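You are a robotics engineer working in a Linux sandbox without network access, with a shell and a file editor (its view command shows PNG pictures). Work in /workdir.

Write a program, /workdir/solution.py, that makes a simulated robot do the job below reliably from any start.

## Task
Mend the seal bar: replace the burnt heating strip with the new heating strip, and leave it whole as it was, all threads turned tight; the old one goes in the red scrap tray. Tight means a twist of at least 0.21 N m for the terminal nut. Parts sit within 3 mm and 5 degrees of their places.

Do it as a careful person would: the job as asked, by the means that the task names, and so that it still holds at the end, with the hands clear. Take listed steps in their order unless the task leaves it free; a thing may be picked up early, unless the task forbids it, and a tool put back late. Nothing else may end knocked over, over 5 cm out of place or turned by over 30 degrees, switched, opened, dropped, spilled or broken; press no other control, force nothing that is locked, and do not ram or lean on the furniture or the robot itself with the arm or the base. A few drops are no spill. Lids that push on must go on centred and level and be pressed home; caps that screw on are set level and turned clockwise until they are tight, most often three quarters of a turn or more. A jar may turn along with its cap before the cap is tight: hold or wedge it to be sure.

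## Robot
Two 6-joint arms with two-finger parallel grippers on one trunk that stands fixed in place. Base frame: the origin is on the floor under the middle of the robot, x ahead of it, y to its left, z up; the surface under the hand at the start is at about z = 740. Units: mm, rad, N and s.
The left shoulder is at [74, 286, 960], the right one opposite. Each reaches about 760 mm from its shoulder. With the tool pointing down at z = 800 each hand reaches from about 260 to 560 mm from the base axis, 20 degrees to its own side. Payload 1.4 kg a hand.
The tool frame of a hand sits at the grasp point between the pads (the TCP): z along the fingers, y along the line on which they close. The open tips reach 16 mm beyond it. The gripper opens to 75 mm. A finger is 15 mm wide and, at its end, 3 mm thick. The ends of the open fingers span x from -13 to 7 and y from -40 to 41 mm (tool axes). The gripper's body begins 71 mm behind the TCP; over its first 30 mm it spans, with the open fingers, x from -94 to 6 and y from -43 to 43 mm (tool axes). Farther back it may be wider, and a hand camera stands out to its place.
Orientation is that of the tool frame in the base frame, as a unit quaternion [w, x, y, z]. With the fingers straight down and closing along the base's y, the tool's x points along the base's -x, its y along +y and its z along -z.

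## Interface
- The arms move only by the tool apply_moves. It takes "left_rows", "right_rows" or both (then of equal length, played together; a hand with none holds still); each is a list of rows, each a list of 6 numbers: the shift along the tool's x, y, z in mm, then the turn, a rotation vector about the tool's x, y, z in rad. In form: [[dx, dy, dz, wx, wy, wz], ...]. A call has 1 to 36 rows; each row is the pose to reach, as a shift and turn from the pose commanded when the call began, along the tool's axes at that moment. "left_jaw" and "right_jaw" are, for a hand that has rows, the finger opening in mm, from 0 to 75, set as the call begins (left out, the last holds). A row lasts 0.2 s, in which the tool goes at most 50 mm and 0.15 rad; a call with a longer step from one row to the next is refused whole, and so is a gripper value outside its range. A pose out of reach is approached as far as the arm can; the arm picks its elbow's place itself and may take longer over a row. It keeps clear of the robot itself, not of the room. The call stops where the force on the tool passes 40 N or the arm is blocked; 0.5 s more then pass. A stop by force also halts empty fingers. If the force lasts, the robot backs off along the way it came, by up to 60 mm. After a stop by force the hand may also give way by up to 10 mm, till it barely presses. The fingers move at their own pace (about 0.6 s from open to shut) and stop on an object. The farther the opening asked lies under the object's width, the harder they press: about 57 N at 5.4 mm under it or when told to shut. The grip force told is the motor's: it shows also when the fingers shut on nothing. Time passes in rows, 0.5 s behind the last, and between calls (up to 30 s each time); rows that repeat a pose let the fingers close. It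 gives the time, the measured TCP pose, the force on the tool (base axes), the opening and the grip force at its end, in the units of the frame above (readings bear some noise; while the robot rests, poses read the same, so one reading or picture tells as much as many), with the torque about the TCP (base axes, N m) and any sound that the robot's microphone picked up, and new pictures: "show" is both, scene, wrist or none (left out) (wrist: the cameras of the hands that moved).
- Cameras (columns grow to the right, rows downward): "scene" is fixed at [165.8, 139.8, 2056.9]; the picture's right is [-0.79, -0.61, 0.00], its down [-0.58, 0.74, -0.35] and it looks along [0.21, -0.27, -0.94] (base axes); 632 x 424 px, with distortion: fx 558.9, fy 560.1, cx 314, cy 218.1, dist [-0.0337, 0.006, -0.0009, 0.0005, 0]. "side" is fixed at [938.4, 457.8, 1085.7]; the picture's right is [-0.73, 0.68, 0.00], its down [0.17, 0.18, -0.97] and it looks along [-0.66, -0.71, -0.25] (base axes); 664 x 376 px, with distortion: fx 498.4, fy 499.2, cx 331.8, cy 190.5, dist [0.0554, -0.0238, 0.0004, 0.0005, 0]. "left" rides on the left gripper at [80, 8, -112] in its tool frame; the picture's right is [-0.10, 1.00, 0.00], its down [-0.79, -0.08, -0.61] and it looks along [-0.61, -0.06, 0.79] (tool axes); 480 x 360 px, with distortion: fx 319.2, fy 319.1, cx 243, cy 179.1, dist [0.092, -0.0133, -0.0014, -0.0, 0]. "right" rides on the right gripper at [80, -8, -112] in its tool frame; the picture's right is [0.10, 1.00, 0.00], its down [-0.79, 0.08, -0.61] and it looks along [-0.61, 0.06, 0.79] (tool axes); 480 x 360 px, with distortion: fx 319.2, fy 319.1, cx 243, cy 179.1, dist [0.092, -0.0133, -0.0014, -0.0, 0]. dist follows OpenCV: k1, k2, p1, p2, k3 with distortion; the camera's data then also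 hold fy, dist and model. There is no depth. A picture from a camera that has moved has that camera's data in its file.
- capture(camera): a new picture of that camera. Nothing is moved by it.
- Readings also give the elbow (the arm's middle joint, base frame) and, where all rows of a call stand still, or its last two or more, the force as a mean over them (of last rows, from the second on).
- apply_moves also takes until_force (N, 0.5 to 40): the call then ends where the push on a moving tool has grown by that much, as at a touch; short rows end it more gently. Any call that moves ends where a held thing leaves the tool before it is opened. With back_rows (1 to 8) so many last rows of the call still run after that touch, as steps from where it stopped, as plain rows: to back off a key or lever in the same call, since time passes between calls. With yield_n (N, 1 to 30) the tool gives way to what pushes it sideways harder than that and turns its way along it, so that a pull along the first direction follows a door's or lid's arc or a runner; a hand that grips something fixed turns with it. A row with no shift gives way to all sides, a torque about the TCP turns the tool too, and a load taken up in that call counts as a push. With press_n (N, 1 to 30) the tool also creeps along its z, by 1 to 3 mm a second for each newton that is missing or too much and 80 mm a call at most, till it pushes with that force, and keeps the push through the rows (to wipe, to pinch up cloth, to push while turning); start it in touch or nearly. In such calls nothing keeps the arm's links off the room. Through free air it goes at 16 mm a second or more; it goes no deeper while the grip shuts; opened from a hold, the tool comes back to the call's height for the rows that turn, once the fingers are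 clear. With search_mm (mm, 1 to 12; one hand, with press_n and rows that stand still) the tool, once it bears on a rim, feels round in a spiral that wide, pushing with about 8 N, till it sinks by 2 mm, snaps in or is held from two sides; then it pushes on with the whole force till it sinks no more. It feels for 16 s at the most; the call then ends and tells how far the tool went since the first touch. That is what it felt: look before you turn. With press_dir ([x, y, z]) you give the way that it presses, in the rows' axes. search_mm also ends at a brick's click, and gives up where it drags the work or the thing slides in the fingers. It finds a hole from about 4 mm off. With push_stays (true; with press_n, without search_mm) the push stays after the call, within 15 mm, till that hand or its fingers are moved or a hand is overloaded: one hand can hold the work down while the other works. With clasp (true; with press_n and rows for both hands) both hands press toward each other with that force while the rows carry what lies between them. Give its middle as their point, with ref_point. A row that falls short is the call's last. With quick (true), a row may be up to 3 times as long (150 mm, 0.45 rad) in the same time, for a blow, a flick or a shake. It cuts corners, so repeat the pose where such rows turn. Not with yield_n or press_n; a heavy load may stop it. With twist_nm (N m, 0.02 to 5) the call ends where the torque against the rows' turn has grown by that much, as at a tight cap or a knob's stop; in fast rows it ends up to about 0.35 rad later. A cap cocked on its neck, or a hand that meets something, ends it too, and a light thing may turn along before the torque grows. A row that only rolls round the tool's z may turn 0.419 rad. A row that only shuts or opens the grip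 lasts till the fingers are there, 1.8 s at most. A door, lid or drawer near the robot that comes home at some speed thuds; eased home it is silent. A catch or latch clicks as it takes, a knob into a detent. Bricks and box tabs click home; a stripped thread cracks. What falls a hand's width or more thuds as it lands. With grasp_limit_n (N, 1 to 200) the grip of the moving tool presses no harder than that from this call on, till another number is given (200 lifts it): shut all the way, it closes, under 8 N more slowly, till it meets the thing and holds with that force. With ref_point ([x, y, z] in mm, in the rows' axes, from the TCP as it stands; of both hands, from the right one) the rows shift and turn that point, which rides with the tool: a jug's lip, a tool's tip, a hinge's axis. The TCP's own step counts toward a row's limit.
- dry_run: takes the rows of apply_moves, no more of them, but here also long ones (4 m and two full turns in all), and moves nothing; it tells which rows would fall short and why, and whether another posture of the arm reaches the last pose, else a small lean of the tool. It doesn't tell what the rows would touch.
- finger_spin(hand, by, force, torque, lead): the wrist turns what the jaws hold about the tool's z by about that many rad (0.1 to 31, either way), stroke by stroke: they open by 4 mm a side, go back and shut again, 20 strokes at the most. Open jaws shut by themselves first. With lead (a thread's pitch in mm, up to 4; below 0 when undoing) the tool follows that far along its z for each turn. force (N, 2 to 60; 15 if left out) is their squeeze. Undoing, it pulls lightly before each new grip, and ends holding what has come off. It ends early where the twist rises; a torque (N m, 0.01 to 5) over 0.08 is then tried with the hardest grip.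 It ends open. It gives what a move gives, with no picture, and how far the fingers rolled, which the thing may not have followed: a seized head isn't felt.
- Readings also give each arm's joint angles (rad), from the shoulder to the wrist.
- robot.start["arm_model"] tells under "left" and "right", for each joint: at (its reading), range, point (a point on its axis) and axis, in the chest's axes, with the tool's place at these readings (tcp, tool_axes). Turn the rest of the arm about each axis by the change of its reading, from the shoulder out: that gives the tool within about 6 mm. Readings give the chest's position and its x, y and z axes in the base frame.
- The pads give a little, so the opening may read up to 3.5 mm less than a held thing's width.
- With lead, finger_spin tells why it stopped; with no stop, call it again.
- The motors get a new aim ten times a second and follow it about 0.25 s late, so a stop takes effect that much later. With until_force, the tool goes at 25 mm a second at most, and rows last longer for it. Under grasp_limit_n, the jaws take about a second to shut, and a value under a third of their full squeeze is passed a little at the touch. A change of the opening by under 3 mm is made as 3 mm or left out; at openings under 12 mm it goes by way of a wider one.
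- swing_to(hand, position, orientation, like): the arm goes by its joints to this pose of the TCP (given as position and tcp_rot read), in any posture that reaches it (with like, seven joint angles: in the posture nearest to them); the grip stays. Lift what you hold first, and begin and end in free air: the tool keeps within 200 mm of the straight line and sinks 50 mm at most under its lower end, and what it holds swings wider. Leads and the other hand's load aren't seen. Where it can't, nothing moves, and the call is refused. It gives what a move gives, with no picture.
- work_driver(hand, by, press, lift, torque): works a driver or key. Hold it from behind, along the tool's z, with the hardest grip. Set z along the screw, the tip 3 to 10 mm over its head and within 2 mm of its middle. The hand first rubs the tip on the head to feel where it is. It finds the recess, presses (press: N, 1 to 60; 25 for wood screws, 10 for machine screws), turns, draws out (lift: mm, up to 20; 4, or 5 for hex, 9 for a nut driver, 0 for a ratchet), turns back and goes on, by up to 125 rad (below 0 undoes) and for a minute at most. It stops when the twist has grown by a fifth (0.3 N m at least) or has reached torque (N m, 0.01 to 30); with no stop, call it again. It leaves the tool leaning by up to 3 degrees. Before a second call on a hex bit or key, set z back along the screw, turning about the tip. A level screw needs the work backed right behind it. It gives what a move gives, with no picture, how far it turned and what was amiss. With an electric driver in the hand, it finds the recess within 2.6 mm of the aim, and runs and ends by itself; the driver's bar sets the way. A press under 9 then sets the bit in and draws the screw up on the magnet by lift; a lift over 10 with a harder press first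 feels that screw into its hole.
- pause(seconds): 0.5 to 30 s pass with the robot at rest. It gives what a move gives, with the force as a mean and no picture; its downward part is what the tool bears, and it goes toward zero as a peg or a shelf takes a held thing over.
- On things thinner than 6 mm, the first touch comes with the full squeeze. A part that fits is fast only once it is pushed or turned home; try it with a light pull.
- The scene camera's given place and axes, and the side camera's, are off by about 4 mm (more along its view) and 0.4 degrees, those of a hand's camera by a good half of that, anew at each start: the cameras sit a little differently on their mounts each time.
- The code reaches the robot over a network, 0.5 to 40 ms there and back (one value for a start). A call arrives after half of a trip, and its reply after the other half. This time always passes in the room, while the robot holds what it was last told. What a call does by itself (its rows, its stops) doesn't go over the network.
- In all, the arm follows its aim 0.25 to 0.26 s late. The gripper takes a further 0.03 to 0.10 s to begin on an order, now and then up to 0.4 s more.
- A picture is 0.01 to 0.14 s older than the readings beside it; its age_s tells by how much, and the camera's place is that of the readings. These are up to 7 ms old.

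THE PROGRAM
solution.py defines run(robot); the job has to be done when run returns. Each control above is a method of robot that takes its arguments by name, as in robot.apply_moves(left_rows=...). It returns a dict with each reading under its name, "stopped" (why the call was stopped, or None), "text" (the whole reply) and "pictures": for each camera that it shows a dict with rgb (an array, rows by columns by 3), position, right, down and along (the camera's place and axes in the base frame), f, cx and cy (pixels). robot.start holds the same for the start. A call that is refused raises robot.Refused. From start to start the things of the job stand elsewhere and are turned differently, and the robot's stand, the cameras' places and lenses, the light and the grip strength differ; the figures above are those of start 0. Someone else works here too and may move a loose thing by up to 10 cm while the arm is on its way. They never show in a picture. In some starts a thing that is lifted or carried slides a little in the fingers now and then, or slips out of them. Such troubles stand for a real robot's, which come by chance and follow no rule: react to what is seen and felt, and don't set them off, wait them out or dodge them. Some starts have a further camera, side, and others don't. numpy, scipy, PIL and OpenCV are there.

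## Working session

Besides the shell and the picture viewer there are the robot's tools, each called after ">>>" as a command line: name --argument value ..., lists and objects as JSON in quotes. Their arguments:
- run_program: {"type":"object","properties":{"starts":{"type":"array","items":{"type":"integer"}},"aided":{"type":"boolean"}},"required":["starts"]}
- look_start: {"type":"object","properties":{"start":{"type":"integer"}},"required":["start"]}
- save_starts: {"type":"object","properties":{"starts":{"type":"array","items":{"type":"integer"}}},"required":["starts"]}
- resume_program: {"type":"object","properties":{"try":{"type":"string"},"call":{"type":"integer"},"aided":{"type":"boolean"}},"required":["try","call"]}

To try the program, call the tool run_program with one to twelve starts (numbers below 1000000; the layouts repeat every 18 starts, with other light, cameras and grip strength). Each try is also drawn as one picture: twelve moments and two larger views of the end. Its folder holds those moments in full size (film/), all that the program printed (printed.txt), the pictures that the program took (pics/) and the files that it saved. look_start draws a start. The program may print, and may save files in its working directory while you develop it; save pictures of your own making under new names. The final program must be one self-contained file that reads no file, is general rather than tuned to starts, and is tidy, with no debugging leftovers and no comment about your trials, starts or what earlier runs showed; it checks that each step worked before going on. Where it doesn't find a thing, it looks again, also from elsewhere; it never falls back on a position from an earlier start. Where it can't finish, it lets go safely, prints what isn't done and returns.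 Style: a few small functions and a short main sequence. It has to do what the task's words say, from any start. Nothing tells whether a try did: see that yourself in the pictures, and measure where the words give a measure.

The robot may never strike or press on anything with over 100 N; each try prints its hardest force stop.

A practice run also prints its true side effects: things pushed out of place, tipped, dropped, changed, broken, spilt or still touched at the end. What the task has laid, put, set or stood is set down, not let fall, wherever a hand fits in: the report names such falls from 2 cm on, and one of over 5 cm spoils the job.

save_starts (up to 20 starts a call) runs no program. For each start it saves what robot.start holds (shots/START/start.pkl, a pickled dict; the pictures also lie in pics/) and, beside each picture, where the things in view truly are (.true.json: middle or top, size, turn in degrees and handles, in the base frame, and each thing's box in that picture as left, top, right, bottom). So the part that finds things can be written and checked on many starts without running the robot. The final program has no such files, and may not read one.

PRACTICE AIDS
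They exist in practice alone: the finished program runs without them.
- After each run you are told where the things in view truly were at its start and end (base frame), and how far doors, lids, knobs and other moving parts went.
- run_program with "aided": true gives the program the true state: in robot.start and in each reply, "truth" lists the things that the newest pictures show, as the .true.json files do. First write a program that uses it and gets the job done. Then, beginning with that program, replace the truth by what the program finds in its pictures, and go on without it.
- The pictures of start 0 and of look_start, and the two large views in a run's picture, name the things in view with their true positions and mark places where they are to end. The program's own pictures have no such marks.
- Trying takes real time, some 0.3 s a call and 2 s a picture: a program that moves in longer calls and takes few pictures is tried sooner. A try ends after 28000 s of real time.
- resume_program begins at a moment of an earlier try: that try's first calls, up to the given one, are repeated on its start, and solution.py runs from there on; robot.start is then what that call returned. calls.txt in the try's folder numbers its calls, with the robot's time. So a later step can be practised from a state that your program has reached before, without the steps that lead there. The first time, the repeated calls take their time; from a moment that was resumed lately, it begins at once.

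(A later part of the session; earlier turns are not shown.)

```bash
cd /workdir/dev; wc -l main.py; sed -n 1,420p main.py
```

```text
1093 main.py
"""Replaces the burnt heating strip of a seal bar.

Every part is known as a small solid model. The scene camera finds the parts roughly. The hand cameras then lay the
models' outlines on their pictures, which tells where a part is, how it sits in the fingers and how far the arm's own
readings are off. Poses are 4 x 4 matrices; lengths are in mm and angles in rad.
"""
from contextlib import suppress
from itertools import chain, product

import cv2
import numpy as np
from numpy.linalg import inv, norm
from scipy.linalg import block_diag
from scipy.ndimage import distance_transform_edt, label
from scipy.spatial import ConvexHull
from scipy.spatial.transform import Rotation

TABLE = 740.0       # height of the bench
BEAM = (185, 880)   # the beam that bears the arms, with some room round it, ends at this x and z
STUD = 158.0        # the two studs stand this far from the middle of the bar
STUD_TOP = 65.0     # heights over the bench: the top of a stud,
SHANK = 54.0        # the shoulder under its thread
CARRY = 90.0        # and the level at which things are carried
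CELL = 3.0          # grain of the map of the bench
MAP = np.mgrid[60:820:CELL, -640:500:CELL].transpose(1, 2, 0)
LEANS = np.radians([0, 12, 22, 30, 38, 45])
NUT_TURNS = 6.0     # turns between a tight nut and a free one, at 1 mm a turn
SEEN = 0.33         # share of its outline by which a part counts as seen,
CLEAR = 0.47        # and as seen clearly
TIGHT = 0.38        # twist (N m) to be read at a tight nut; it includes the friction of the wrist
ATTEMPTS = 6
TAPS = [0.85 * k ** 0.5 * np.array([np.cos(2.4 * k), np.sin(2.4 * k)]) for k in range(28)]    # where to feel for a stud


class Mishap(Exception):
    """A step did not work out."""


# ---------------------------------------------------------------- poses

def pose(p=(0, 0, 0), turn=(0, 0, 0)):
    T = np.eye(4)
    T[:3, :3] = turn if np.shape(turn) == (3, 3) else Rotation.from_rotvec(turn).as_matrix()
    T[:3, 3] = p
    return T


def flat(x=0.0, y=0.0, z=0.0, yaw=0.0):
    c, s = np.cos(yaw), np.sin(yaw)
    return np.array([[c, -s, 0, x], [s, c, 0, y], [0, 0, 1, z], [0, 0, 0, 1.0]])


def pinch(p, heading=0.0, lean=0.0):
    """The tool pose with the fingertips at p, pointing down and leaning so that they point towards the heading."""
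    return flat(*p, heading) @ pose(turn=(0, np.pi - lean, 0)) @ flat(1.2 - 6.1 * lean, 0, -14.7)


def gap(A, B):
    """The shift and turn that lead from pose B to pose A."""
    return np.r_[A[:3, 3] - B[:3, 3], Rotation.from_matrix(A[:3, :3] @ B[:3, :3].T).as_rotvec()]


def nudge(T, v):
    return pose(T[:3, 3] + v[:3], Rotation.from_rotvec(v[3:]).as_matrix() @ T[:3, :3])


def up(T, height):
    return flat(z=height) @ T


def carry(T, points):
    return np.asarray(points, float) @ T[:3, :3].T + T[:3, 3]


def unit(v):
    return v / (norm(v, axis=-1, keepdims=True) + 1e-12)


def levered(v):
    """Maps a small motion about one point to the same motion about the point v away."""
    return np.block([[np.eye(3), np.cross(np.eye(3), v).T], [np.zeros((3, 3)), np.eye(3)]])


def cell_of(p):
    return tuple(np.clip(np.rint((p[:2] - MAP[0, 0]) / CELL), 0, np.array(MAP.shape[:2]) - 1).astype(int))


def leeway(*sigma):
    """The covariance of a pose, from three deviations in mm and three in degrees."""
    return np.diag(np.square(np.multiply(sigma, [1, 1, 1, *[np.pi / 180] * 3]))) + 1e-12 * np.eye(6)


def loose(mm, degrees):
    return leeway(mm, mm, 0.1, 0, 0, degrees)


# ---------------------------------------------------------------- models

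GREEN, STEEL, BRASS, BLACK = (105, 135, 115), (150, 150, 150), (140, 105, 25), (35, 36, 38)
TAN, MICA, BURNT, BROWN, RED = (145, 105, 62), (170, 155, 120), (70, 50, 42), (62, 36, 28), (130, 35, 35)
PLATE = (151, 151, 151)
FLANKS = {BRASS: (90, 85, 25), PLATE: GREEN}    # upright faces of metal mirror the bench


def tone(colour):
    return np.log(np.add(colour, 20.0))


class Solid:
    """A convex body, with points along its edges (place, step to the next one, normals of both faces)."""

    def __init__(self, corners, colour, spacing=3.0):
        hull = ConvexHull(corners)
        self.corners, self.planes = hull.points[hull.vertices], np.unique(hull.equations.round(6), axis=0)
        self.tones = tone(np.where(np.abs(self.planes[:, 2:3]) > 0.5, colour, FLANKS.get(colour, colour)))
        rows = []
        for (i, k), j in np.ndenumerate(hull.neighbors):
            n1, n2 = hull.equations[[i, j], :3]
            if spacing and i < j and n1 @ n2 < 0.9999:
                a, b = hull.points[np.delete(hull.simplices[i], k)]
                count = int(norm(b - a) / spacing) + 1
                rows += [[a + (b - a) * (s + 0.5) / count, (b - a) / count, n1, n2] for s in range(count)]
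        self.edges = np.reshape(rows, (-1, 4, 3))


def box(x, y, z, colour, spacing=3.0):
    return Solid([(a, b, c) for a in x for b in y for c in z], colour, spacing)


def disc(x, radius, z, colour):
    turns = np.linspace(0, 2 * np.pi, 32 if radius > 6 else 16, endpoint=False)
    return Solid([(x + radius * np.cos(a), radius * np.sin(a), c) for a in turns for c in z], colour, 2.0)


def finger(side):
    """Only the tip has edges to be looked for; the rest just hides things."""
    cuts = [(14.7, -7, 0, 2.7), (-8, -26.4, 0.3, 6.7), (-45, -64, 0.3, 21), (-70, -94, -2, 30)]
    rings = [[(x, side * y, z) for x in (4.6, back) for y in (inner, outer)] for z, back, inner, outer in cuts]
    return [Solid(rings[k] + rings[k + 1], BLACK, 0 if k else 1.5) for k in range(3)]


ENDS = (1, -1)
FINGERS = {side: finger(side) for side in ENDS}
PALM = [box((-94, 6), (-70, 70), (-100, -60), BLACK, 0)]
JIG = [box((-189.7, 189.7), (-33.5, 33.5), (0, 4), PLATE, 5)] + [
    box(np.multiply(a, x), np.multiply(b, y), (4, 18.7), STEEL)
    for a in ENDS for b in ENDS for x, y in (((161.5, 179), (19.5, 25.1)), ((179, 184.2), (2.5, 25.1)))]
BAR = [box((-175, 175), (-15.8, 15.8), (4, 26), STEEL, 4), box((-148, 148), (-3.5, 3.5), (26, 36), BROWN, 4)] + [
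    disc(a * STUD, *rest) for a in ENDS
    for rest in ((10, (26, 36), BROWN), (2.95, (36, STUD_TOP), STEEL))]
EYELETS = [disc(a * STUD, 11, (0.5, 3.6), BRASS) for a in ENDS]
NEW_STRIP, OLD_STRIP = ([box((-148.5, 148.5), (-7, 7), (0, 4), colour, 4)] + EYELETS for colour in (MICA, BURNT))
COVER = [box((-144, 144), (-10.9, 10.9), (13, 16), TAN)] + [box((-144, 144), (a * 8, a * 10.9), (0, 13), TAN) for a in ENDS]
CLAMP = [box((-13, 13), (-13, 13), (0, 14), BLACK, 2), box((13, 26), (-13, 13), (3.5, 14), BLACK, 2)]
NUT = [disc(0, 14.04, (5, 16), BRASS), disc(0, 7, (0, 5), BRASS), disc(0, 3.4, (15.95, 16.02), (55, 52, 20))]
REST = [box((-102, 102), (-13, 13), (0, 3), PLATE, 5)] + [box((a * 102, a * 118), (-50, 50), (0, 14), PLATE) for a in ENDS]
TRAY = [box((-186, 186), (-39, 39), (0, 4), RED, 0)] + [
    box(np.multiply(a, x), np.multiply(a, y), (0, 25), RED, 6)
    for a in ENDS for x, y in (((-184, 184), (38, 41.5)), ((186, 189.5), (-36, 36)))]


class Part:
    """A thing and its place. `turns` are the yaws at which it looks the same, `grips` the points and headings at which
    the fingertips may hold it, `seat` its place on the bar, `rims` the levels at which it may catch on the way there and
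    `tail` the distance to the end of a long part."""

    def __init__(self, name, solids, place=None, turns=2, width=0.0, grips=(), seat=np.eye(4), rims=(), tail=0.0):
        self.name, self.solids, self.place = name, solids, place
        self.width, self.grips, self.seat, self.tail = width, grips, seat, tail
        self.rims = np.subtract(rims, seat[2, 3])
        self.turns = [flat(yaw=2 * np.pi * k / turns) for k in range(turns)]
        self.lay, self.refuge, self.lost = None, None, False    # where it last lay and where it can be set down

    def moved(self, motion):
        return Part(self.name, self.solids, motion @ self.place)


# ---------------------------------------------------------------- seeing

class View:
    """A picture and the place of its camera."""

    def __init__(self, pic, place=None):
        self.pic, self.rgb, self.f, self.slopes = pic, pic["rgb"].astype(np.float32), pic["f"], {}
        axes = Rotation.from_matrix(np.column_stack([pic["right"], pic["down"], pic["along"]])).as_matrix()
        self.place = pose(pic["position"], axes) if place is None else place

    def pixels(self, xy):
        k1, k2, p1, p2, k3 = self.pic.get("dist", np.zeros(5))
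        x, y = xy[..., 0], xy[..., 1]
        r2 = np.minimum(x * x + y * y, 1.5)
        k = 1 + r2 * (k1 + r2 * (k2 + r2 * k3))
        u = x * k + 2 * p1 * x * y + p2 * (r2 + 2 * x * x)
        v = y * k + 2 * p2 * x * y + p1 * (r2 + 2 * y * y)
        return np.stack([self.f * u + self.pic["cx"], self.pic.get("fy", self.f) * v + self.pic["cy"]], -1)

    def shows(self, xy):
        px = self.pixels(xy)
        return ((px > 3) & (px < np.array(self.rgb.shape[1::-1]) - 4)).all(-1)

    def sample(self, image, xy):
        return cv2.remap(image, self.pixels(xy).astype(np.float32), None, cv2.INTER_LINEAR)

    def slope(self, blur):
        """The colour gradients along columns and rows, relative to the brightness round about."""
        if blur not in self.slopes:
            smooth = cv2.GaussianBlur(self.rgb, (0, 0), blur)
            level = cv2.GaussianBlur(self.rgb, (0, 0), 3 + 1.5 * blur) + 0.18 * self.rgb.mean()
            gain = 2.5 * np.hypot(blur, 1.0) / 8
            self.slopes[blur] = [cv2.Sobel(smooth, cv2.CV_32F, *d) * gain / level for d in ((1, 0), (0, 1))]
        return self.slopes[blur]

    def from_above(self, z):
        """The picture laid out on the map at the level z, in tones relative to the bench's green; nan where unseen."""
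        c = carry(inv(self.place), np.insert(MAP, 2, z, axis=2))
        xy = c[..., :2] / np.maximum(c[..., 2:], 1)
        rgb, shown = self.sample(cv2.GaussianBlur(self.rgb, (0, 0), 0.7), xy), self.shows(xy)
        greenness = 3 * rgb[..., 1] - 2 * rgb[..., 0] - rgb[..., 2]
        bench = np.median(rgb[shown & (greenness >= np.percentile(greenness[shown], 80))], axis=0)
        return np.where(shown[..., None], tone(rgb * np.divide(GREEN, bench)) - tone(GREEN), np.nan)


def cast(camera, parts, xy):
    """The depth, tone and normal of what the rays through xy meet first."""
    rays = np.c_[xy, np.ones(len(xy))]
    depth, tones, normal = np.full(len(xy), 1e5), np.tile(tone(GREEN), (len(xy), 1)), np.zeros((len(xy), 3))
    for part in parts:
        T = inv(camera) @ part.place
        for solid in part.solids:
            c, hit = carry(T, solid.corners), np.arange(len(xy))
            if c[:, 2].min() > 1:
                span = c[:, :2] / c[:, 2:]
                hit = np.flatnonzero(((xy >= span.min(0)) & (xy <= span.max(0))).all(1))
            n = solid.planes[:, :3] @ T[:3, :3].T
            rate = rays[hit] @ n.T + 1e-12
            t = (n @ T[:3, 3] - solid.planes[:, 3]) / rate
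            entries = np.where(rate < 0, t, -np.inf)
            enter = entries.max(1)
            good = (enter < np.where(rate > 0, t, np.inf).min(1)) & (enter > 0) & (enter < depth[hit])
            hit, face = hit[good], entries.argmax(1)[good]
            depth[hit], tones[hit], normal[hit] = enter[good], solid.tones[face], n[face]
    return depth, tones, normal


class Outline:
    """The points on the edges of the movers that a view should show, with the change of colour expected at each."""

    def __init__(self, view, movers, others):
        rows = []
        for part in movers:
            T = inv(view.place) @ part.place
            rows.append(np.concatenate([solid.edges for solid in part.solids]) @ T[:3, :3].T)
            rows[-1][:, 0] += T[:3, 3]
        P, along, n1, n2 = np.concatenate(rows).transpose(1, 0, 2)
        front1, front2 = (P * n1).sum(1) < 0, (P * n2).sum(1) < 0
        keep = np.where((n1 * n2).sum(1) < 0.85, front1 | front2, front1 != front2) & (P[:, 2] > 30)
        keep[keep] = view.shows(P[keep, :2] / P[keep, 2:])
        P, along = P[keep], along[keep]
        xy = P[:, :2] / P[:, 2:]
        step = (along[:, :2] - xy * along[:, 2:]) / P[:, 2:] * view.f
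        across = unit(step[:, ::-1] * [1, -1])
        rays = np.concatenate([xy + across * s / view.f for s in (0, -1.5, 1.5)])
        depth, tones, normal = (np.split(a, 3) for a in cast(view.place, movers + others, rays))
        change = tones[2] - tones[1]
        keep = (depth[0] > P[:, 2] - 0.3) & (change.any(1) | (norm(np.cross(normal[1], normal[2]), axis=1) > 0.7))
        brighter = change.mean(1, keepdims=True)
        unsure = np.abs(brighter) < 0.45    # gloss and shade may make either side the brighter one
        seek, either = unit(change - np.where(unsure, 1, 0.8) * brighter), 0.6 * unsure[:, 0]
        contrast = 0.6 * (seek * change).sum(1) + 0.2 * either
        weight = np.minimum(norm(step, axis=1) / 5, 1) * np.minimum(contrast / 0.25, 1)
        self.view, self.P, self.xy, self.across, self.weight = view, P[keep], xy[keep], across[keep], weight[keep]
        self.seek, self.either = np.float32(seek / contrast[:, None])[keep], np.float32(either / contrast)[keep]

    def match(self, xy, blur, pick=slice(None)):
        """How much of the expected change the picture has at xy (guesses by points by 2)."""
        across = np.float32(self.across[pick])
        slope = sum(self.view.sample(image, xy) * across[:, [k]] for k, image in enumerate(self.view.slope(blur)))
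        return np.einsum("hnc,nc->hn", slope, self.seek[pick]) + np.abs(slope @ np.full(3, 1 / 3, "f")) * self.either[pick]

    def motion(self, frame):
        """How the points move in the picture with shifts along and turns about the axes of the frame."""
        F = inv(self.view.place) @ frame
        axes, lever = F[:3, :3].T, self.P - F[:3, 3]
        d = np.stack([np.broadcast_to(a, lever.shape) for a in axes] + [np.cross(a, lever) for a in axes])
        return (d[..., :2] - self.xy * d[..., 2:]) / self.P[:, 2:]

    def measure(self, reach):
        """For each point, the pixels to the nearest fitting edge of the picture and how clear that edge is."""
        s = np.arange(-reach, reach + 0.1, 0.5)
        r = self.match(self.xy + s[:, None, None] * self.across / self.view.f, 0.7)
        peak = (r[1:-1] >= r[:-2]) & (r[1:-1] > r[2:])
        worth = np.where(peak, np.tanh(r[1:-1]), 0) * np.exp(-1.1 * (s[1:-1, None] / reach) ** 2)
        k, i = worth.argmax(0) + 1, np.arange(len(self.xy))
        a, b, c = r[k - 1, i], r[k, i], r[k + 1, i]
        offset = s[k] + 0.25 * np.clip((a - c) / np.minimum(a - 2 * b + c, -1e-6), -1, 1)
        return offset, np.where(worth.max(0) > 0, np.clip(1.5 * np.tanh(b) - 0.3, 0, 1), 0)

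    def guess(self, frame, root, tries):
        """The best of many random motions, refined on ever sharper pictures."""
        rng = np.random.default_rng(0)
        pick = rng.permutation(len(self.P))[:250]
        J, weight = np.tensordot(root.T, self.motion(frame)[:, pick], 1), self.weight[pick]
        pull = (J * self.across[pick]).sum(2) * self.view.f
        guesses = np.r_[np.zeros((1, 6)), rng.normal(size=(tries, 6)) * 1.2]
        for blur, scatter in ((3, 5), (3, 3), (3, 2), (1.5, 1.5), (1.5, 1), (1.5, 0.7), (0.7, 0.5), (0.7, 0.5)):
            r = np.tanh(np.maximum(self.match(self.xy[pick] + np.tensordot(guesses, J, 1), blur, pick), -0.2))
            score = r @ weight / weight.sum() - (0.003 + 0.6 / self.weight.sum()) * (guesses ** 2).sum(1)
            best = guesses[np.argsort(-score)[:30]]
            spread = np.linalg.cholesky(inv(pull @ pull.T / len(pick) * 4 / scatter ** 2 + np.eye(6) * 5 / scatter))
            guesses = np.r_[best, np.repeat(best, 15, 0) + rng.normal(size=(450, 6)) @ spread.T]
        return root @ best[0]


def fit(view, movers, others, frame, doubt, tries=600):
    """Lays the outline of the movers on the picture, within the doubt about their pose along the axes of the frame.
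    Gives the motion that does it, the share of the outline that was found and what that tells about the pose."""
    x, prior = np.zeros(6), inv(doubt)
    for reach in [0, 0] * (tries > 0) + [4, 3, 2.5, 2.5]:
        motion, here = frame @ pose(x[:3], x[3:]) @ inv(frame), frame @ pose(x[:3])
        outline = Outline(view, [part.moved(motion) for part in movers], others)
        if outline.weight.sum() < 6:
            return np.eye(4), 0.0, np.zeros((6, 6))
        if not reach:
            x += outline.guess(here, np.linalg.cholesky(doubt) * (0.4 if x.any() else 1), tries)
            continue
        offset, clear = outline.measure(reach)
        J, step = (outline.motion(here) * outline.across).sum(2).T * view.f, np.zeros(6)
        for _ in range(6):
            w = outline.weight * clear / (1 + ((offset - J @ step) / (reach / 4)) ** 2)
            info = J.T @ (J * w[:, None])
            step = np.linalg.solve(info + prior, J.T @ (w * offset) - prior @ x)
        x += step
    share = outline.weight @ (clear * (np.abs(offset - J @ step) < 1.2)) / (outline.weight.sum() + 2)
    return frame @ pose(x[:3], x[3:]) @ inv(frame), share, info


def likely_places(view, movers, allowed):
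    """Some places for the first mover, in the allowed cells of the map, at which a drawing of all the movers is most
    like the picture; each comes with its likeness."""
    origin = movers[0].place[:3, 3]
    corners = np.concatenate([carry(part.place, solid.corners) for part in movers for solid in part.solids])
    size = int(norm(corners - origin, axis=1).max() / CELL) + 6
    grid = (np.indices((2 * size + 1,) * 2) - size) * CELL
    depth, tones, _ = cast(pose(origin + [0, 0, 5000], (np.pi, 0, 0)), movers, grid.reshape(2, -1).T * [1, -1] / 5000)
    empty, by_hue = (depth > 1e4).reshape(grid.shape[1:]), np.eye(3) - 0.2
    drawing = np.dstack([(tones - tone(GREEN)).reshape(*empty.shape, 3) @ by_hue, distance_transform_edt(empty) < 3])
    drawing = cv2.GaussianBlur(np.float32(drawing), (0, 0), 0.7)
    seen = np.nan_to_num(view.from_above(origin[2] + 5000 - np.median(depth[depth < 1e4]))) @ by_hue
    seen = np.float32(np.dstack([seen, (seen ** 2).sum(2)]))
    best, yaws = np.zeros((2, *MAP.shape[:2]))
    for yaw in np.arange(0, 2 * np.pi / len(movers[0].turns), 2.0 / size):
        turned = cv2.warpAffine(drawing, cv2.getRotationMatrix2D((size, size), np.degrees(yaw), 1), empty.shape)
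        sums = [cv2.filter2D(seen[..., k], -1, turned[..., k]) for k in range(4)]
        likeness = allowed * 2 * sum(sums[:3]) / (sums[3] + (turned[..., :3] ** 2).sum())
        yaws[likeness > best], best = yaw, np.maximum(best, likeness)
    for _ in range(4):
        cell = np.unravel_index(best.argmax(), best.shape)
        if best[cell] > 0.35:
            yield best[cell], flat(*MAP[cell], 0, yaws[cell]) @ flat(*-origin[:2]) @ movers[0].place
        best[norm(MAP - MAP[cell], axis=2) < 20] = 0


def search(view, movers, others, allowed):
    """How surely the picture shows the movers anywhere in the allowed cells, and the motion that brings them there."""
    found = [(0.0, np.eye(4))]
    for likeness, place in likely_places(view, movers, allowed):
        rough = place @ inv(movers[0].place)
        fine, share, _ = fit(view, [part.moved(rough) for part in movers], others, pose(place[:3, 3]), loose(6, 1.5))
        found.append(((likeness + share) / 2, fine @ rough))
    return max(found, key=lambda f: f[0])


# ---------------------------------------------------------------- the arms

class Errors:
    """Learns from sightings how far a hand truly is from where it is read: a Gaussian process over offsets of the
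    joints, which change with the posture and partly with each move, and over an offset of the whole stand."""
    FIXED = np.r_[np.radians([1, 1, 1, 2, 2.5, 3]), 8, 8, 4, np.radians([0.1, 0.1, 1])] ** 2
    BY_POSTURE = np.r_[np.radians([0.15, 0.3, 0.3, 0.4, 0.4, 0.4]), np.zeros(6)] ** 2
    PASSING = np.r_[np.radians([0.1, 0.08, 0.08, 0.15, 0.25, 0.25]), np.zeros(6)] ** 2

    def __init__(self):
        self.states, self.errors, self.noises = [np.zeros((0, 6)), np.zeros(0), np.zeros((0, 6, 12))], [], []
        self.inverse, self.weights = np.zeros((0, 0)), np.zeros(0)

    def kinship(self, a, b):
        apart = ((a[0][:, None] - b[0]) ** 2).sum(2)[..., None]
        fresh = 0.7 ** np.abs(a[1][:, None] - b[1])[..., None]
        shared = self.FIXED + self.BY_POSTURE * np.exp(-apart) + self.PASSING * np.exp(-10 * apart) * fresh
        blocks = (a[2][:, None] * shared[:, :, None]) @ b[2].transpose(0, 2, 1)
        return blocks.transpose(0, 2, 1, 3).reshape(6 * len(a[0]), 6 * len(b[0]))

    def mean(self, state):
        return self.kinship(state, self.states) @ self.weights

    def doubt(self, state):
        k = self.kinship(state, self.states)
        return self.kinship(state, state) - k @ self.inverse @ k.T

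    def learn(self, state, error, noise):
        self.states = [np.concatenate(pair)[-120:] for pair in zip(self.states, state)]
        self.errors, self.noises = [*self.errors, error][-120:], [*self.noises, noise][-120:]
        self.inverse = inv(self.kinship(self.states, self.states) + block_diag(*self.noises))
        self.weights = self.inverse @ np.concatenate(self.errors)


class Arm:
    """One arm. Its goals are true poses of the tool; it allows for the errors of its readings and for friction."""
    JOINTS = [0, 1, 3, 4, 5, 6]
    PLAY = 0.003    # backlash of the first joint

    def __init__(self, robot, side, waiting):
        start, model = robot.start, robot.start["arm_model"][side]
        chest = pose(start["chest position"], Rotation.from_matrix(np.transpose(start["chest axes"])).as_matrix())
        self.robot, self.side, self.waiting = robot, side, waiting
        self.zero, self.limits, axes, points = (np.array(model[k])[self.JOINTS] for k in ("at", "range", "axis", "point"))
        self.axes, self.points = unit(axes @ chest[:3, :3].T), carry(chest, points)
        self.tool = chest @ pose(model["tcp"], Rotation.from_matrix(np.transpose(model["tool_axes"])).as_matrix())
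        self.errors, self.moves, self.bias, self.link = Errors(), 0, np.zeros(6), self.zero[0]
        self.load = self.hold = self.gripped = self.aside = None
```

```bash
cd /workdir/dev; sed -n 420,760p main.py
```

```text
        self.load = self.hold = self.gripped = self.aside = None
        self.aim = self.read(start)
        self.mount = inv(self.where()) @ View(start["pictures"][side]).place

    def chain(self, q):
        """The tool's pose as read at the joint angles q, and its Jacobian."""
        T, axes, points = np.eye(4), [], []
        for axis, point, R in zip(self.axes, self.points, Rotation.from_rotvec(self.axes * (q - self.zero)[:, None]).as_matrix()):
            axes.append(T[:3, :3] @ axis)
            points.append(carry(T, point))
            T = T @ pose(point - R @ point, R)
        T = T @ self.tool
        return T, np.c_[np.cross(axes, T[:3, 3] - np.array(points)), axes].T

    def solve(self, goal, q, rounds=30):
        """Joint angles near q at which the tool is read at the goal, and by how much they miss it."""
        scale = np.array([1, 1, 1, 200, 200, 200.0])
        for _ in range(rounds):
            T, J = self.chain(q)
            miss, J = gap(goal, T) * scale, J * scale[:, None]
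            if norm(miss) < 0.02:
                break
            step = np.linalg.solve(J.T @ J + 9 * np.eye(6), J.T @ miss)
            q = np.clip(q + step * min(1, 0.5 / np.abs(step).max()), *self.limits.T)
            q[2] = max(q[2], 0.3)
        return q, norm(miss)

    def bearing(self, p):
        return np.arctan2(p[1] - self.points[0, 1], p[0] - self.points[0, 0])

    def strain(self, T, heights):
        """How badly a pose of the tool suits the arm: stretched, twisted, near the robot or near other things."""
        corners = carry(T, [(97, 0, -111), (6, 50, -70), (6, -50, -70), (-94, 35, -56), (-94, -35, -56)])
        bearing = self.bearing(T[:3, 3])
        backwards = (flat(yaw=-bearing) @ T)[1, 1] < -0.3
        far = norm(carry(T, (0, 0, -200))[:2] - self.points[0, :2]) > 540
        if backwards or far or T[0, 3] < BEAM[0] + 15 or (corners[:, ::2] < BEAM).all(1).any():
            return np.inf
        q, miss = self.solve(T, np.array([bearing * self.axes[0, 2], 0.6, 1.4, 1.0, np.pi / 2, 0]), 12)
        if miss > 0.5 or (np.abs(q[:, None] - self.limits) < 0.17).any():
            return np.inf
        cramped = any(p[2] < heights[cell_of(p)] + 5 for p in corners)
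        return 6 * max(0, 1.2 - q[2]) ** 2 + 0.15 * q[5] ** 2 + (max(0, 260 - T[0, 3]) / 70) ** 2 + 3 * cramped

    def read(self, reply):
        """Takes in the readings of a reply and gives the angles of the motors."""
        def get(name):
            return np.array(reply[f"{self.side}_{name}"], float)
        T = pose(get("position"), Rotation.from_quat(np.roll(get("tcp_rot"), -1)).as_matrix())
        motors = self.solve(T, get("joint angles")[self.JOINTS])[0]
        self.link = np.clip(self.link, motors[0] - self.PLAY, motors[0] + self.PLAY)
        self.q, self.opening, self.twist = np.r_[self.link, motors[1:]], float(get("opening")), get("moment")[2]
        self.place_load()
        return motors

    def state(self, q):
        T, J = self.chain(q)
        return q[None], np.array([self.moves]), np.c_[J, levered(T[:3, 3] - [400, 0, TABLE])][None]

    def where(self):
        return nudge(self.chain(self.q)[0], self.errors.mean(self.state(self.q)))

    def place_load(self):
        if self.load:
            self.load.place = self.where() @ self.hold

    def holds(self):
        return self.load is not None and -4 < self.opening - self.load.width < 4

    def unload(self, place):
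        """Notes that the load now rests at the place, and gives it."""
        part, self.load = self.load, None
        part.place, part.lay = place, None
        return part

    def holding(self, place, z=0.0, spot=(0, 0), rise=0.0, sway=0.0):
        """The pose of the tool that has the load z over a place and at a spot along that place's axes. The far end of a
        long load is higher by `rise` and to the side by `sway`."""
        tail = self.load.tail
        turn = np.array([0, -rise, sway]) / (2 * tail or np.inf)
        return place @ pose((spot[0] - tail, spot[1], z), turn) @ flat(tail) @ inv(self.hold)

    def hand(self):
        T = self.where()
        return [Part("finger", FINGERS[s], T @ flat(y=s * self.opening / 2)) for s in ENDS] + [Part("palm", PALM, T)]

    def track(self, goals, pace):
        """The joint angles along a way through the goals that curves round the shoulder."""
        T, q, path, shoulder = self.where(), self.q, [], self.points[0]
        for goal in goals:
            a, b, v = self.bearing(T[:3, 3]), self.bearing(goal[:3, 3]), gap(goal, T)
            start, end = inv(flat(*shoulder, a)) @ T, inv(flat(*shoulder, b)) @ goal
            count = int(max(norm(v[:3]) / pace, norm(v[3:]) / 0.14)) + 1
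            for k in np.arange(1, count + 1) / count:
                point = flat(*shoulder, a + (b - a) * k) @ nudge(start, gap(end, start) * k)
                for _ in range(2):
                    q, miss = self.solve(nudge(point, -self.errors.mean(self.state(q))), q)
                if miss > 25:
                    raise Mishap(f"the {self.side} arm cannot reach its goal")
                path.append(q)
            T = goal
        return path

    def led(self, path):
        """Adds to each joint the lead that its friction asks for."""
        reach = norm(self.where()[:2, 3] - self.points[0, :2])
        slack = np.array([6.5, 3 + 0.025 * reach, 7, 5, 5.7, 5.3]) * 1e-3
        lead, aims = np.clip(self.aim - self.bias - self.q, -slack, slack), []
        for before, q in zip([self.q] + path, path):
            lead = np.clip(lead + (q - before) / 0.0015 * slack, -slack, slack)
            aims.append(q + lead + self.bias)
        return aims

    def split(self, a, b):
        v = gap(self.chain(a)[0], self.chain(b)[0])
        if norm(v[:3]) < 48 and norm(v[3:]) < 0.148:
            return [b]
        return self.split(a, (a + b) / 2) + self.split((a + b) / 2, b)

    def send(self, aims, **options):
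        """Plays the aims of the joints as rows. Gives why they were stopped, if they were."""
        steps = [q for a, b in zip([self.aim] + aims, aims) for q in self.split(a, b)]
        for first in range(0, len(steps), 36):
            back, batch = inv(self.chain(self.aim)[0]), steps[first:first + 36]
            rows = [gap(back @ self.chain(q)[0], np.eye(4)).round(7).tolist() for q in batch]
            reply = self.robot.apply_moves(**{f"{self.side}_rows": rows}, **options)
            for q in [] if reply["stopped"] else batch:
                self.link = np.clip(self.link, q[0] - 2 * self.PLAY, q[0] + 2 * self.PLAY)
            self.moves += 1
            motors = self.read(reply)
            self.aim = motors if reply["stopped"] else batch[-1]
            if reply["stopped"]:
                return reply["stopped"]
        return None

    def move(self, *goals, pace=35.0, jaw=None, twist=None):
        """Sets the fingers, if asked to, and then passes through the goals. Only a given twist may cut that short."""
        path, options = self.track(goals, pace), {}
        if jaw is not None:
            options[f"{self.side}_jaw"] = float(jaw)
        if twist:
            options["twist_nm"] = twist
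        stopped = self.send([self.aim] * (jaw is not None) + self.led(path), **options)
        if stopped and not twist:
            raise Mishap(stopped)
        return path

    def goto(self, *goals, **options):
        """A move through free air, from which the arm also learns how it sags."""
        before = self.q
        target = self.move(*goals, **options)[-1]
        self.bias += 0.2 * np.clip(target - self.q, -0.006, 0.006) * (np.abs(self.q - before) > 0.004)

    def rise(self, pace=20.0):
        """Straight up, till the fingertips or what they hold can pass over everything on the bench."""
        lowest = self.load.place[2, 3] if self.load else self.where()[2, 3] - 15
        if lowest < TABLE + CARRY - 5:
            self.move(up(self.where(), TABLE + CARRY - lowest), pace=pace)

    def folded(self, bearing):
        return flat(*self.points[0, :2], 0, bearing) @ pinch((190, 0, TABLE + 250))

    def tuck(self, aside=0.0):
        """Folds the arm up near its shoulder, out of the way of the other arm and of the scene camera."""
        self.rise()
        bearing = self.waiting - aside * np.sign(self.points[0, 1])
        self.goto(self.folded(self.bearing(self.where()[:3, 3])), self.folded(bearing), pace=45)
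        self.aside = aside

    def picture(self):
        view = View(self.robot.capture(camera=self.side)["pictures"][self.side], self.where() @ self.mount)
        if not self.errors.errors:
            T, hand = self.where(), self.hand()
            motion, share, _ = fit(view, hand[:2], hand[2:], pose(view.place[:3, 3], T[:3, :3]), leeway(2.5, 2.5, 2.5, 0, 0, 0))
            if share > 0.35:
                self.mount = inv(motion @ T) @ view.place
                view.place = T @ self.mount
        return view

    def sight(self, view, movers, others, doubt, tries=600, least=SEEN):
        """Fits standing parts to a picture of this hand's camera and shares the misfit out between the arm's error and
        the parts' place. Gives the motion that corrects that place, or None if the picture does not show them."""
        T, place, state = self.where(), movers[0].place, self.state(self.q)
        lever = levered(T[:3, 3] - place[:3, 3])
        theirs = lever @ doubt @ lever.T
        mine = 2 * self.errors.doubt(state) + leeway(0.4, 0.4, 0.4, 0.15, 0.15, 0.15)
        motion, share, info = fit(view, movers, others + self.hand(), pose(T[:3, 3]), mine + theirs, tries)
        if share < least:
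            return None
        noise = inv(info + inv(leeway(50, 50, 50, 10, 10, 10))) + leeway(0.15, 0.15, 0.15, 0.05, 0.05, 0.05)
        self.errors.learn(state, gap(inv(motion) @ T, self.chain(self.q)[0]), noise + theirs)
        self.place_load()
        view.place = self.where() @ self.mount
        free = np.diag(doubt) > np.diag(leeway(0.2, 0.2, 0.2, 0.01, 0.01, 0.01))
        return nudge(place, gap(self.where() @ inv(T) @ motion @ place, place) * free) @ inv(place)

    def sight_load(self, view, others):
        """Finds how the load sits in the fingers; it may have slid. The pitch of a long load does not show."""
        T, others = self.where(), others + self.hand()
        if not self.holds():
            raise Mishap(f"the {self.load.name} has left the fingers")
        self.load.place = T @ self.gripped
        doubts = leeway(1, 0.4, 0.5, 0.4, 0.4, 0.4), leeway(3, 0.4, 5, 0.5, 0.5 if self.load.tail else 5, 0.5)
        firm, slid = (fit(view, [self.load], others, T @ flat(z=12), doubt, 1000) for doubt in doubts)
        motion, share, _ = slid if slid[1] > firm[1] + 0.15 else firm
        if share > SEEN:
            self.hold = inv(T) @ motion @ self.load.place
            self.gripped = self.hold if motion is slid[0] else self.gripped
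        self.place_load()


# ---------------------------------------------------------------- the bench

class Bench:
    """What is on the bench, and what the arms can do with it."""

    def __init__(self, robot):
        self.robot, self.arms = robot, [Arm(robot, "left", 0.0), Arm(robot, "right", -1.45)]
        self.jig, self.bar = Part("jig", JIG), Part("seal bar", BAR)
        self.tray, self.rest = Part("scrap tray", TRAY), Part("strip rest", REST)
        self.new = Part("new strip", NEW_STRIP, width=14, grips=[((-134, 0, -4), 0)],
                        seat=flat(z=36), rims=(STUD_TOP, SHANK), tail=STUD)
        self.old = Part("burnt strip", OLD_STRIP, width=14, grips=[((x, 0, -3), 0) for x in (-40, 40, 100)],
                        seat=flat(z=36), tail=STUD)
        self.cover = Part("cover", COVER, width=22, grips=[((-120, 0, 4), 0)], seat=flat(z=27), rims=[40], tail=144)
        self.clamps = [Part("end clamp", CLAMP, turns=1, width=26, grips=[((2, 0, 4), 0), ((2, 0, 4), np.pi)],
                            seat=flat(end * STUD, 0, 40, np.pi * (end > 0)), rims=(STUD_TOP, SHANK)) for end in ENDS]
        self.nuts = [Part("terminal nut", NUT, turns=12, width=28, grips=[((0, 0, 6.5), 0)],
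                          seat=flat(end * STUD, 0, SHANK), rims=[STUD_TOP]) for end in ENDS]
        self.mounted = [self.bar, self.old, self.cover, *self.clamps, *self.nuts]
        self.parts, self.strange = [], np.zeros(MAP.shape[:2])

    def but(self, *parts):
        return [part for part in self.parts if part not in parts]

    def heights(self):
        """For each cell of the map, the top of the highest thing within 30 mm; unknown things count as tall."""
        top = TABLE + 100.0 * self.strange
        for part in self.parts:
            for solid in part.solids:
                corners, inside = carry(part.place, solid.corners), np.zeros(top.shape, np.uint8)
                cv2.fillConvexPoly(inside, cv2.convexHull(np.int32([cell_of(c)[::-1] for c in corners])), 1)
                top = np.maximum(top, inside * corners[:, 2].max())
        return cv2.dilate(top, cv2.getStructuringElement(cv2.MORPH_ELLIPSE, (2 * int(30 / CELL) + 1,) * 2))

    # ------------------------------------------------------------ looking

    def overviews(self):
        """Pictures of the whole bench by the scene camera: with the idle arms tucked away, and with them elsewhere."""
        for aside in (0.0, 0.7, 0.0):
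            for arm in self.arms:
                if not arm.load and arm.aside != aside:
                    arm.tuck(aside)
            yield View(self.robot.capture(camera="scene")["pictures"]["scene"])

    def find(self, movers, near=None, view=None, least=0.55):
        """Finds parts anywhere on the bench, or within reach of a place, and gives the picture that showed them."""
        allowed = MAP[..., 0] > 0 if near is None else norm(MAP - near[:2, 3], axis=2) < 150
        for twin in self.but(*movers):
            allowed &= (twin.name != movers[0].name) | (norm(MAP - twin.place[:2, 3], axis=2) > 20)
        for view in chain([view] if view else [], self.overviews()):
            worth, motion = search(view, movers, self.but(*movers), allowed)
            if worth > least:
                for part in movers:
                    part.place = motion @ part.place
                self.parts = self.but(*movers) + movers
                return view
        raise Mishap(f"the {movers[0].name} is not to be seen")

    def survey(self):
        for part in self.mounted:
            part.place = up(part.seat, TABLE)
        self.jig.place, self.tray.place, self.rest.place, self.new.place = (flat(z=TABLE + z) for z in (0, 0, 0, 14))
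        view = self.find([self.jig, *self.mounted])
        view = self.find([self.tray], view=view)
        view = self.find([self.new], view=view)
        view = self.find([self.rest], self.new.place, view)
        tones = cv2.medianBlur(np.float32(np.nan_to_num(view.from_above(TABLE), nan=-9)), 3)
        green = (np.abs(tones - tones.mean(2, keepdims=True)).max(2) < 0.07) & (np.abs(tones.mean(2) + 0.1) < 0.5)
        self.strange = cv2.morphologyEx(np.uint8(~green & (self.heights() == TABLE)), cv2.MORPH_OPEN, np.ones((3, 3)))

    def look(self, arm, *targets, doubt=None):
        """Takes a picture by the hand, and by it corrects the arm, the bar, the targets and the load. Tells whether the
        bar was seen clearly."""
        view, mounted = arm.picture(), [part for part in self.mounted if part not in targets]
        tries = 600 if arm.errors.errors else 4000
        clear = arm.sight(view, [self.jig, *mounted], self.but(self.jig, *mounted), loose(0, 0), tries, CLEAR) is not None
        if not arm.errors.errors:
            raise Mishap(f"the {arm.side} hand does not see the jig")
        if clear:
            centred = self.jig.place @ inv(self.bar.place)    # the bar has a little play in its jig
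            motion = arm.sight(view, [part.moved(centred) for part in mounted], self.but(*mounted), loose(0.8, 0.3), 0, CLEAR)
            for part in self.mounted if motion is not None else []:
                part.place = motion @ centred @ part.place
        for target in targets:
            motion = arm.sight(view, [target], self.but(target), self.doubt(target) if doubt is None else doubt)
            target.lost = motion is None
            if target.lost:
                raise Mishap(f"the {target.name} is not seen at its place")
            target.place = motion @ target.place
        if arm.load:
            arm.sight_load(view, self.but(arm.load))
        return clear

    def peer(self, arm, part, p, doubt):
        """Looks at the point p of a part from some way off."""
        heights = self.heights()
        views = [pinch(p, arm.bearing(p) + h, lean) @ flat(30, 0, -100) for h in (-0.6, 0, 0.6) for lean in LEANS[:4]]
        arm.rise()
        arm.goto(min(views, key=lambda T: arm.strain(T, heights)), jaw=45)
        self.look(arm, part, doubt=doubt)

    def doubt(self, part):
        if part in self.mounted and part in self.nuts:
            return leeway(0.5, 0.5, 2, 0, 0, 0)
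        return loose(1.5 if part in self.mounted else 4, 10 if part in self.clamps else 0 if part in self.nuts else 0.7)

    def use(self, arm, p):
        """Clears the way for an arm to work at p. The first time, it learns its errors by looking at the jig."""
        self.withdraw(arm)
        arm.rise()
        if arm.aside is not None:
            arm.goto(arm.folded(np.clip(arm.bearing(p) * arm.axes[0, 2], 0, 1) * arm.axes[0, 2]), pace=45, jaw=45)
        arm.aside = None
        if not arm.errors.errors:
            ends = [carry(self.bar.place, (x, 0, 30)) for x in (-130, 130)]
            for lean in LEANS[1:4]:
                end = min(ends, key=lambda e: abs(norm(e[:2] - arm.points[0, :2]) - 430))
                arm.goto(pinch(end, arm.bearing(end), lean) @ flat(z=-130))
                with suppress(Mishap):
                    return self.look(arm)

    # ------------------------------------------------------------ taking and putting

    def plan(self, part, support, places):
        """The arm, the grip and the one of the places on the support with which the part is moved most easily."""
        heights, best = self.heights(), (np.inf,)
        ways = sorted(((norm((support.place @ p - part.place)[:2, 3]) / 1000, p) for p in places), key=lambda w: w[0])
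        for lean, arm, (point, heading) in product(LEANS, self.arms, part.grips):
            grip = pinch(point, heading, lean)
            cost, turn = min(((arm.strain(part.place @ t @ grip, heights), t) for t in part.turns), key=lambda c: c[0])
```

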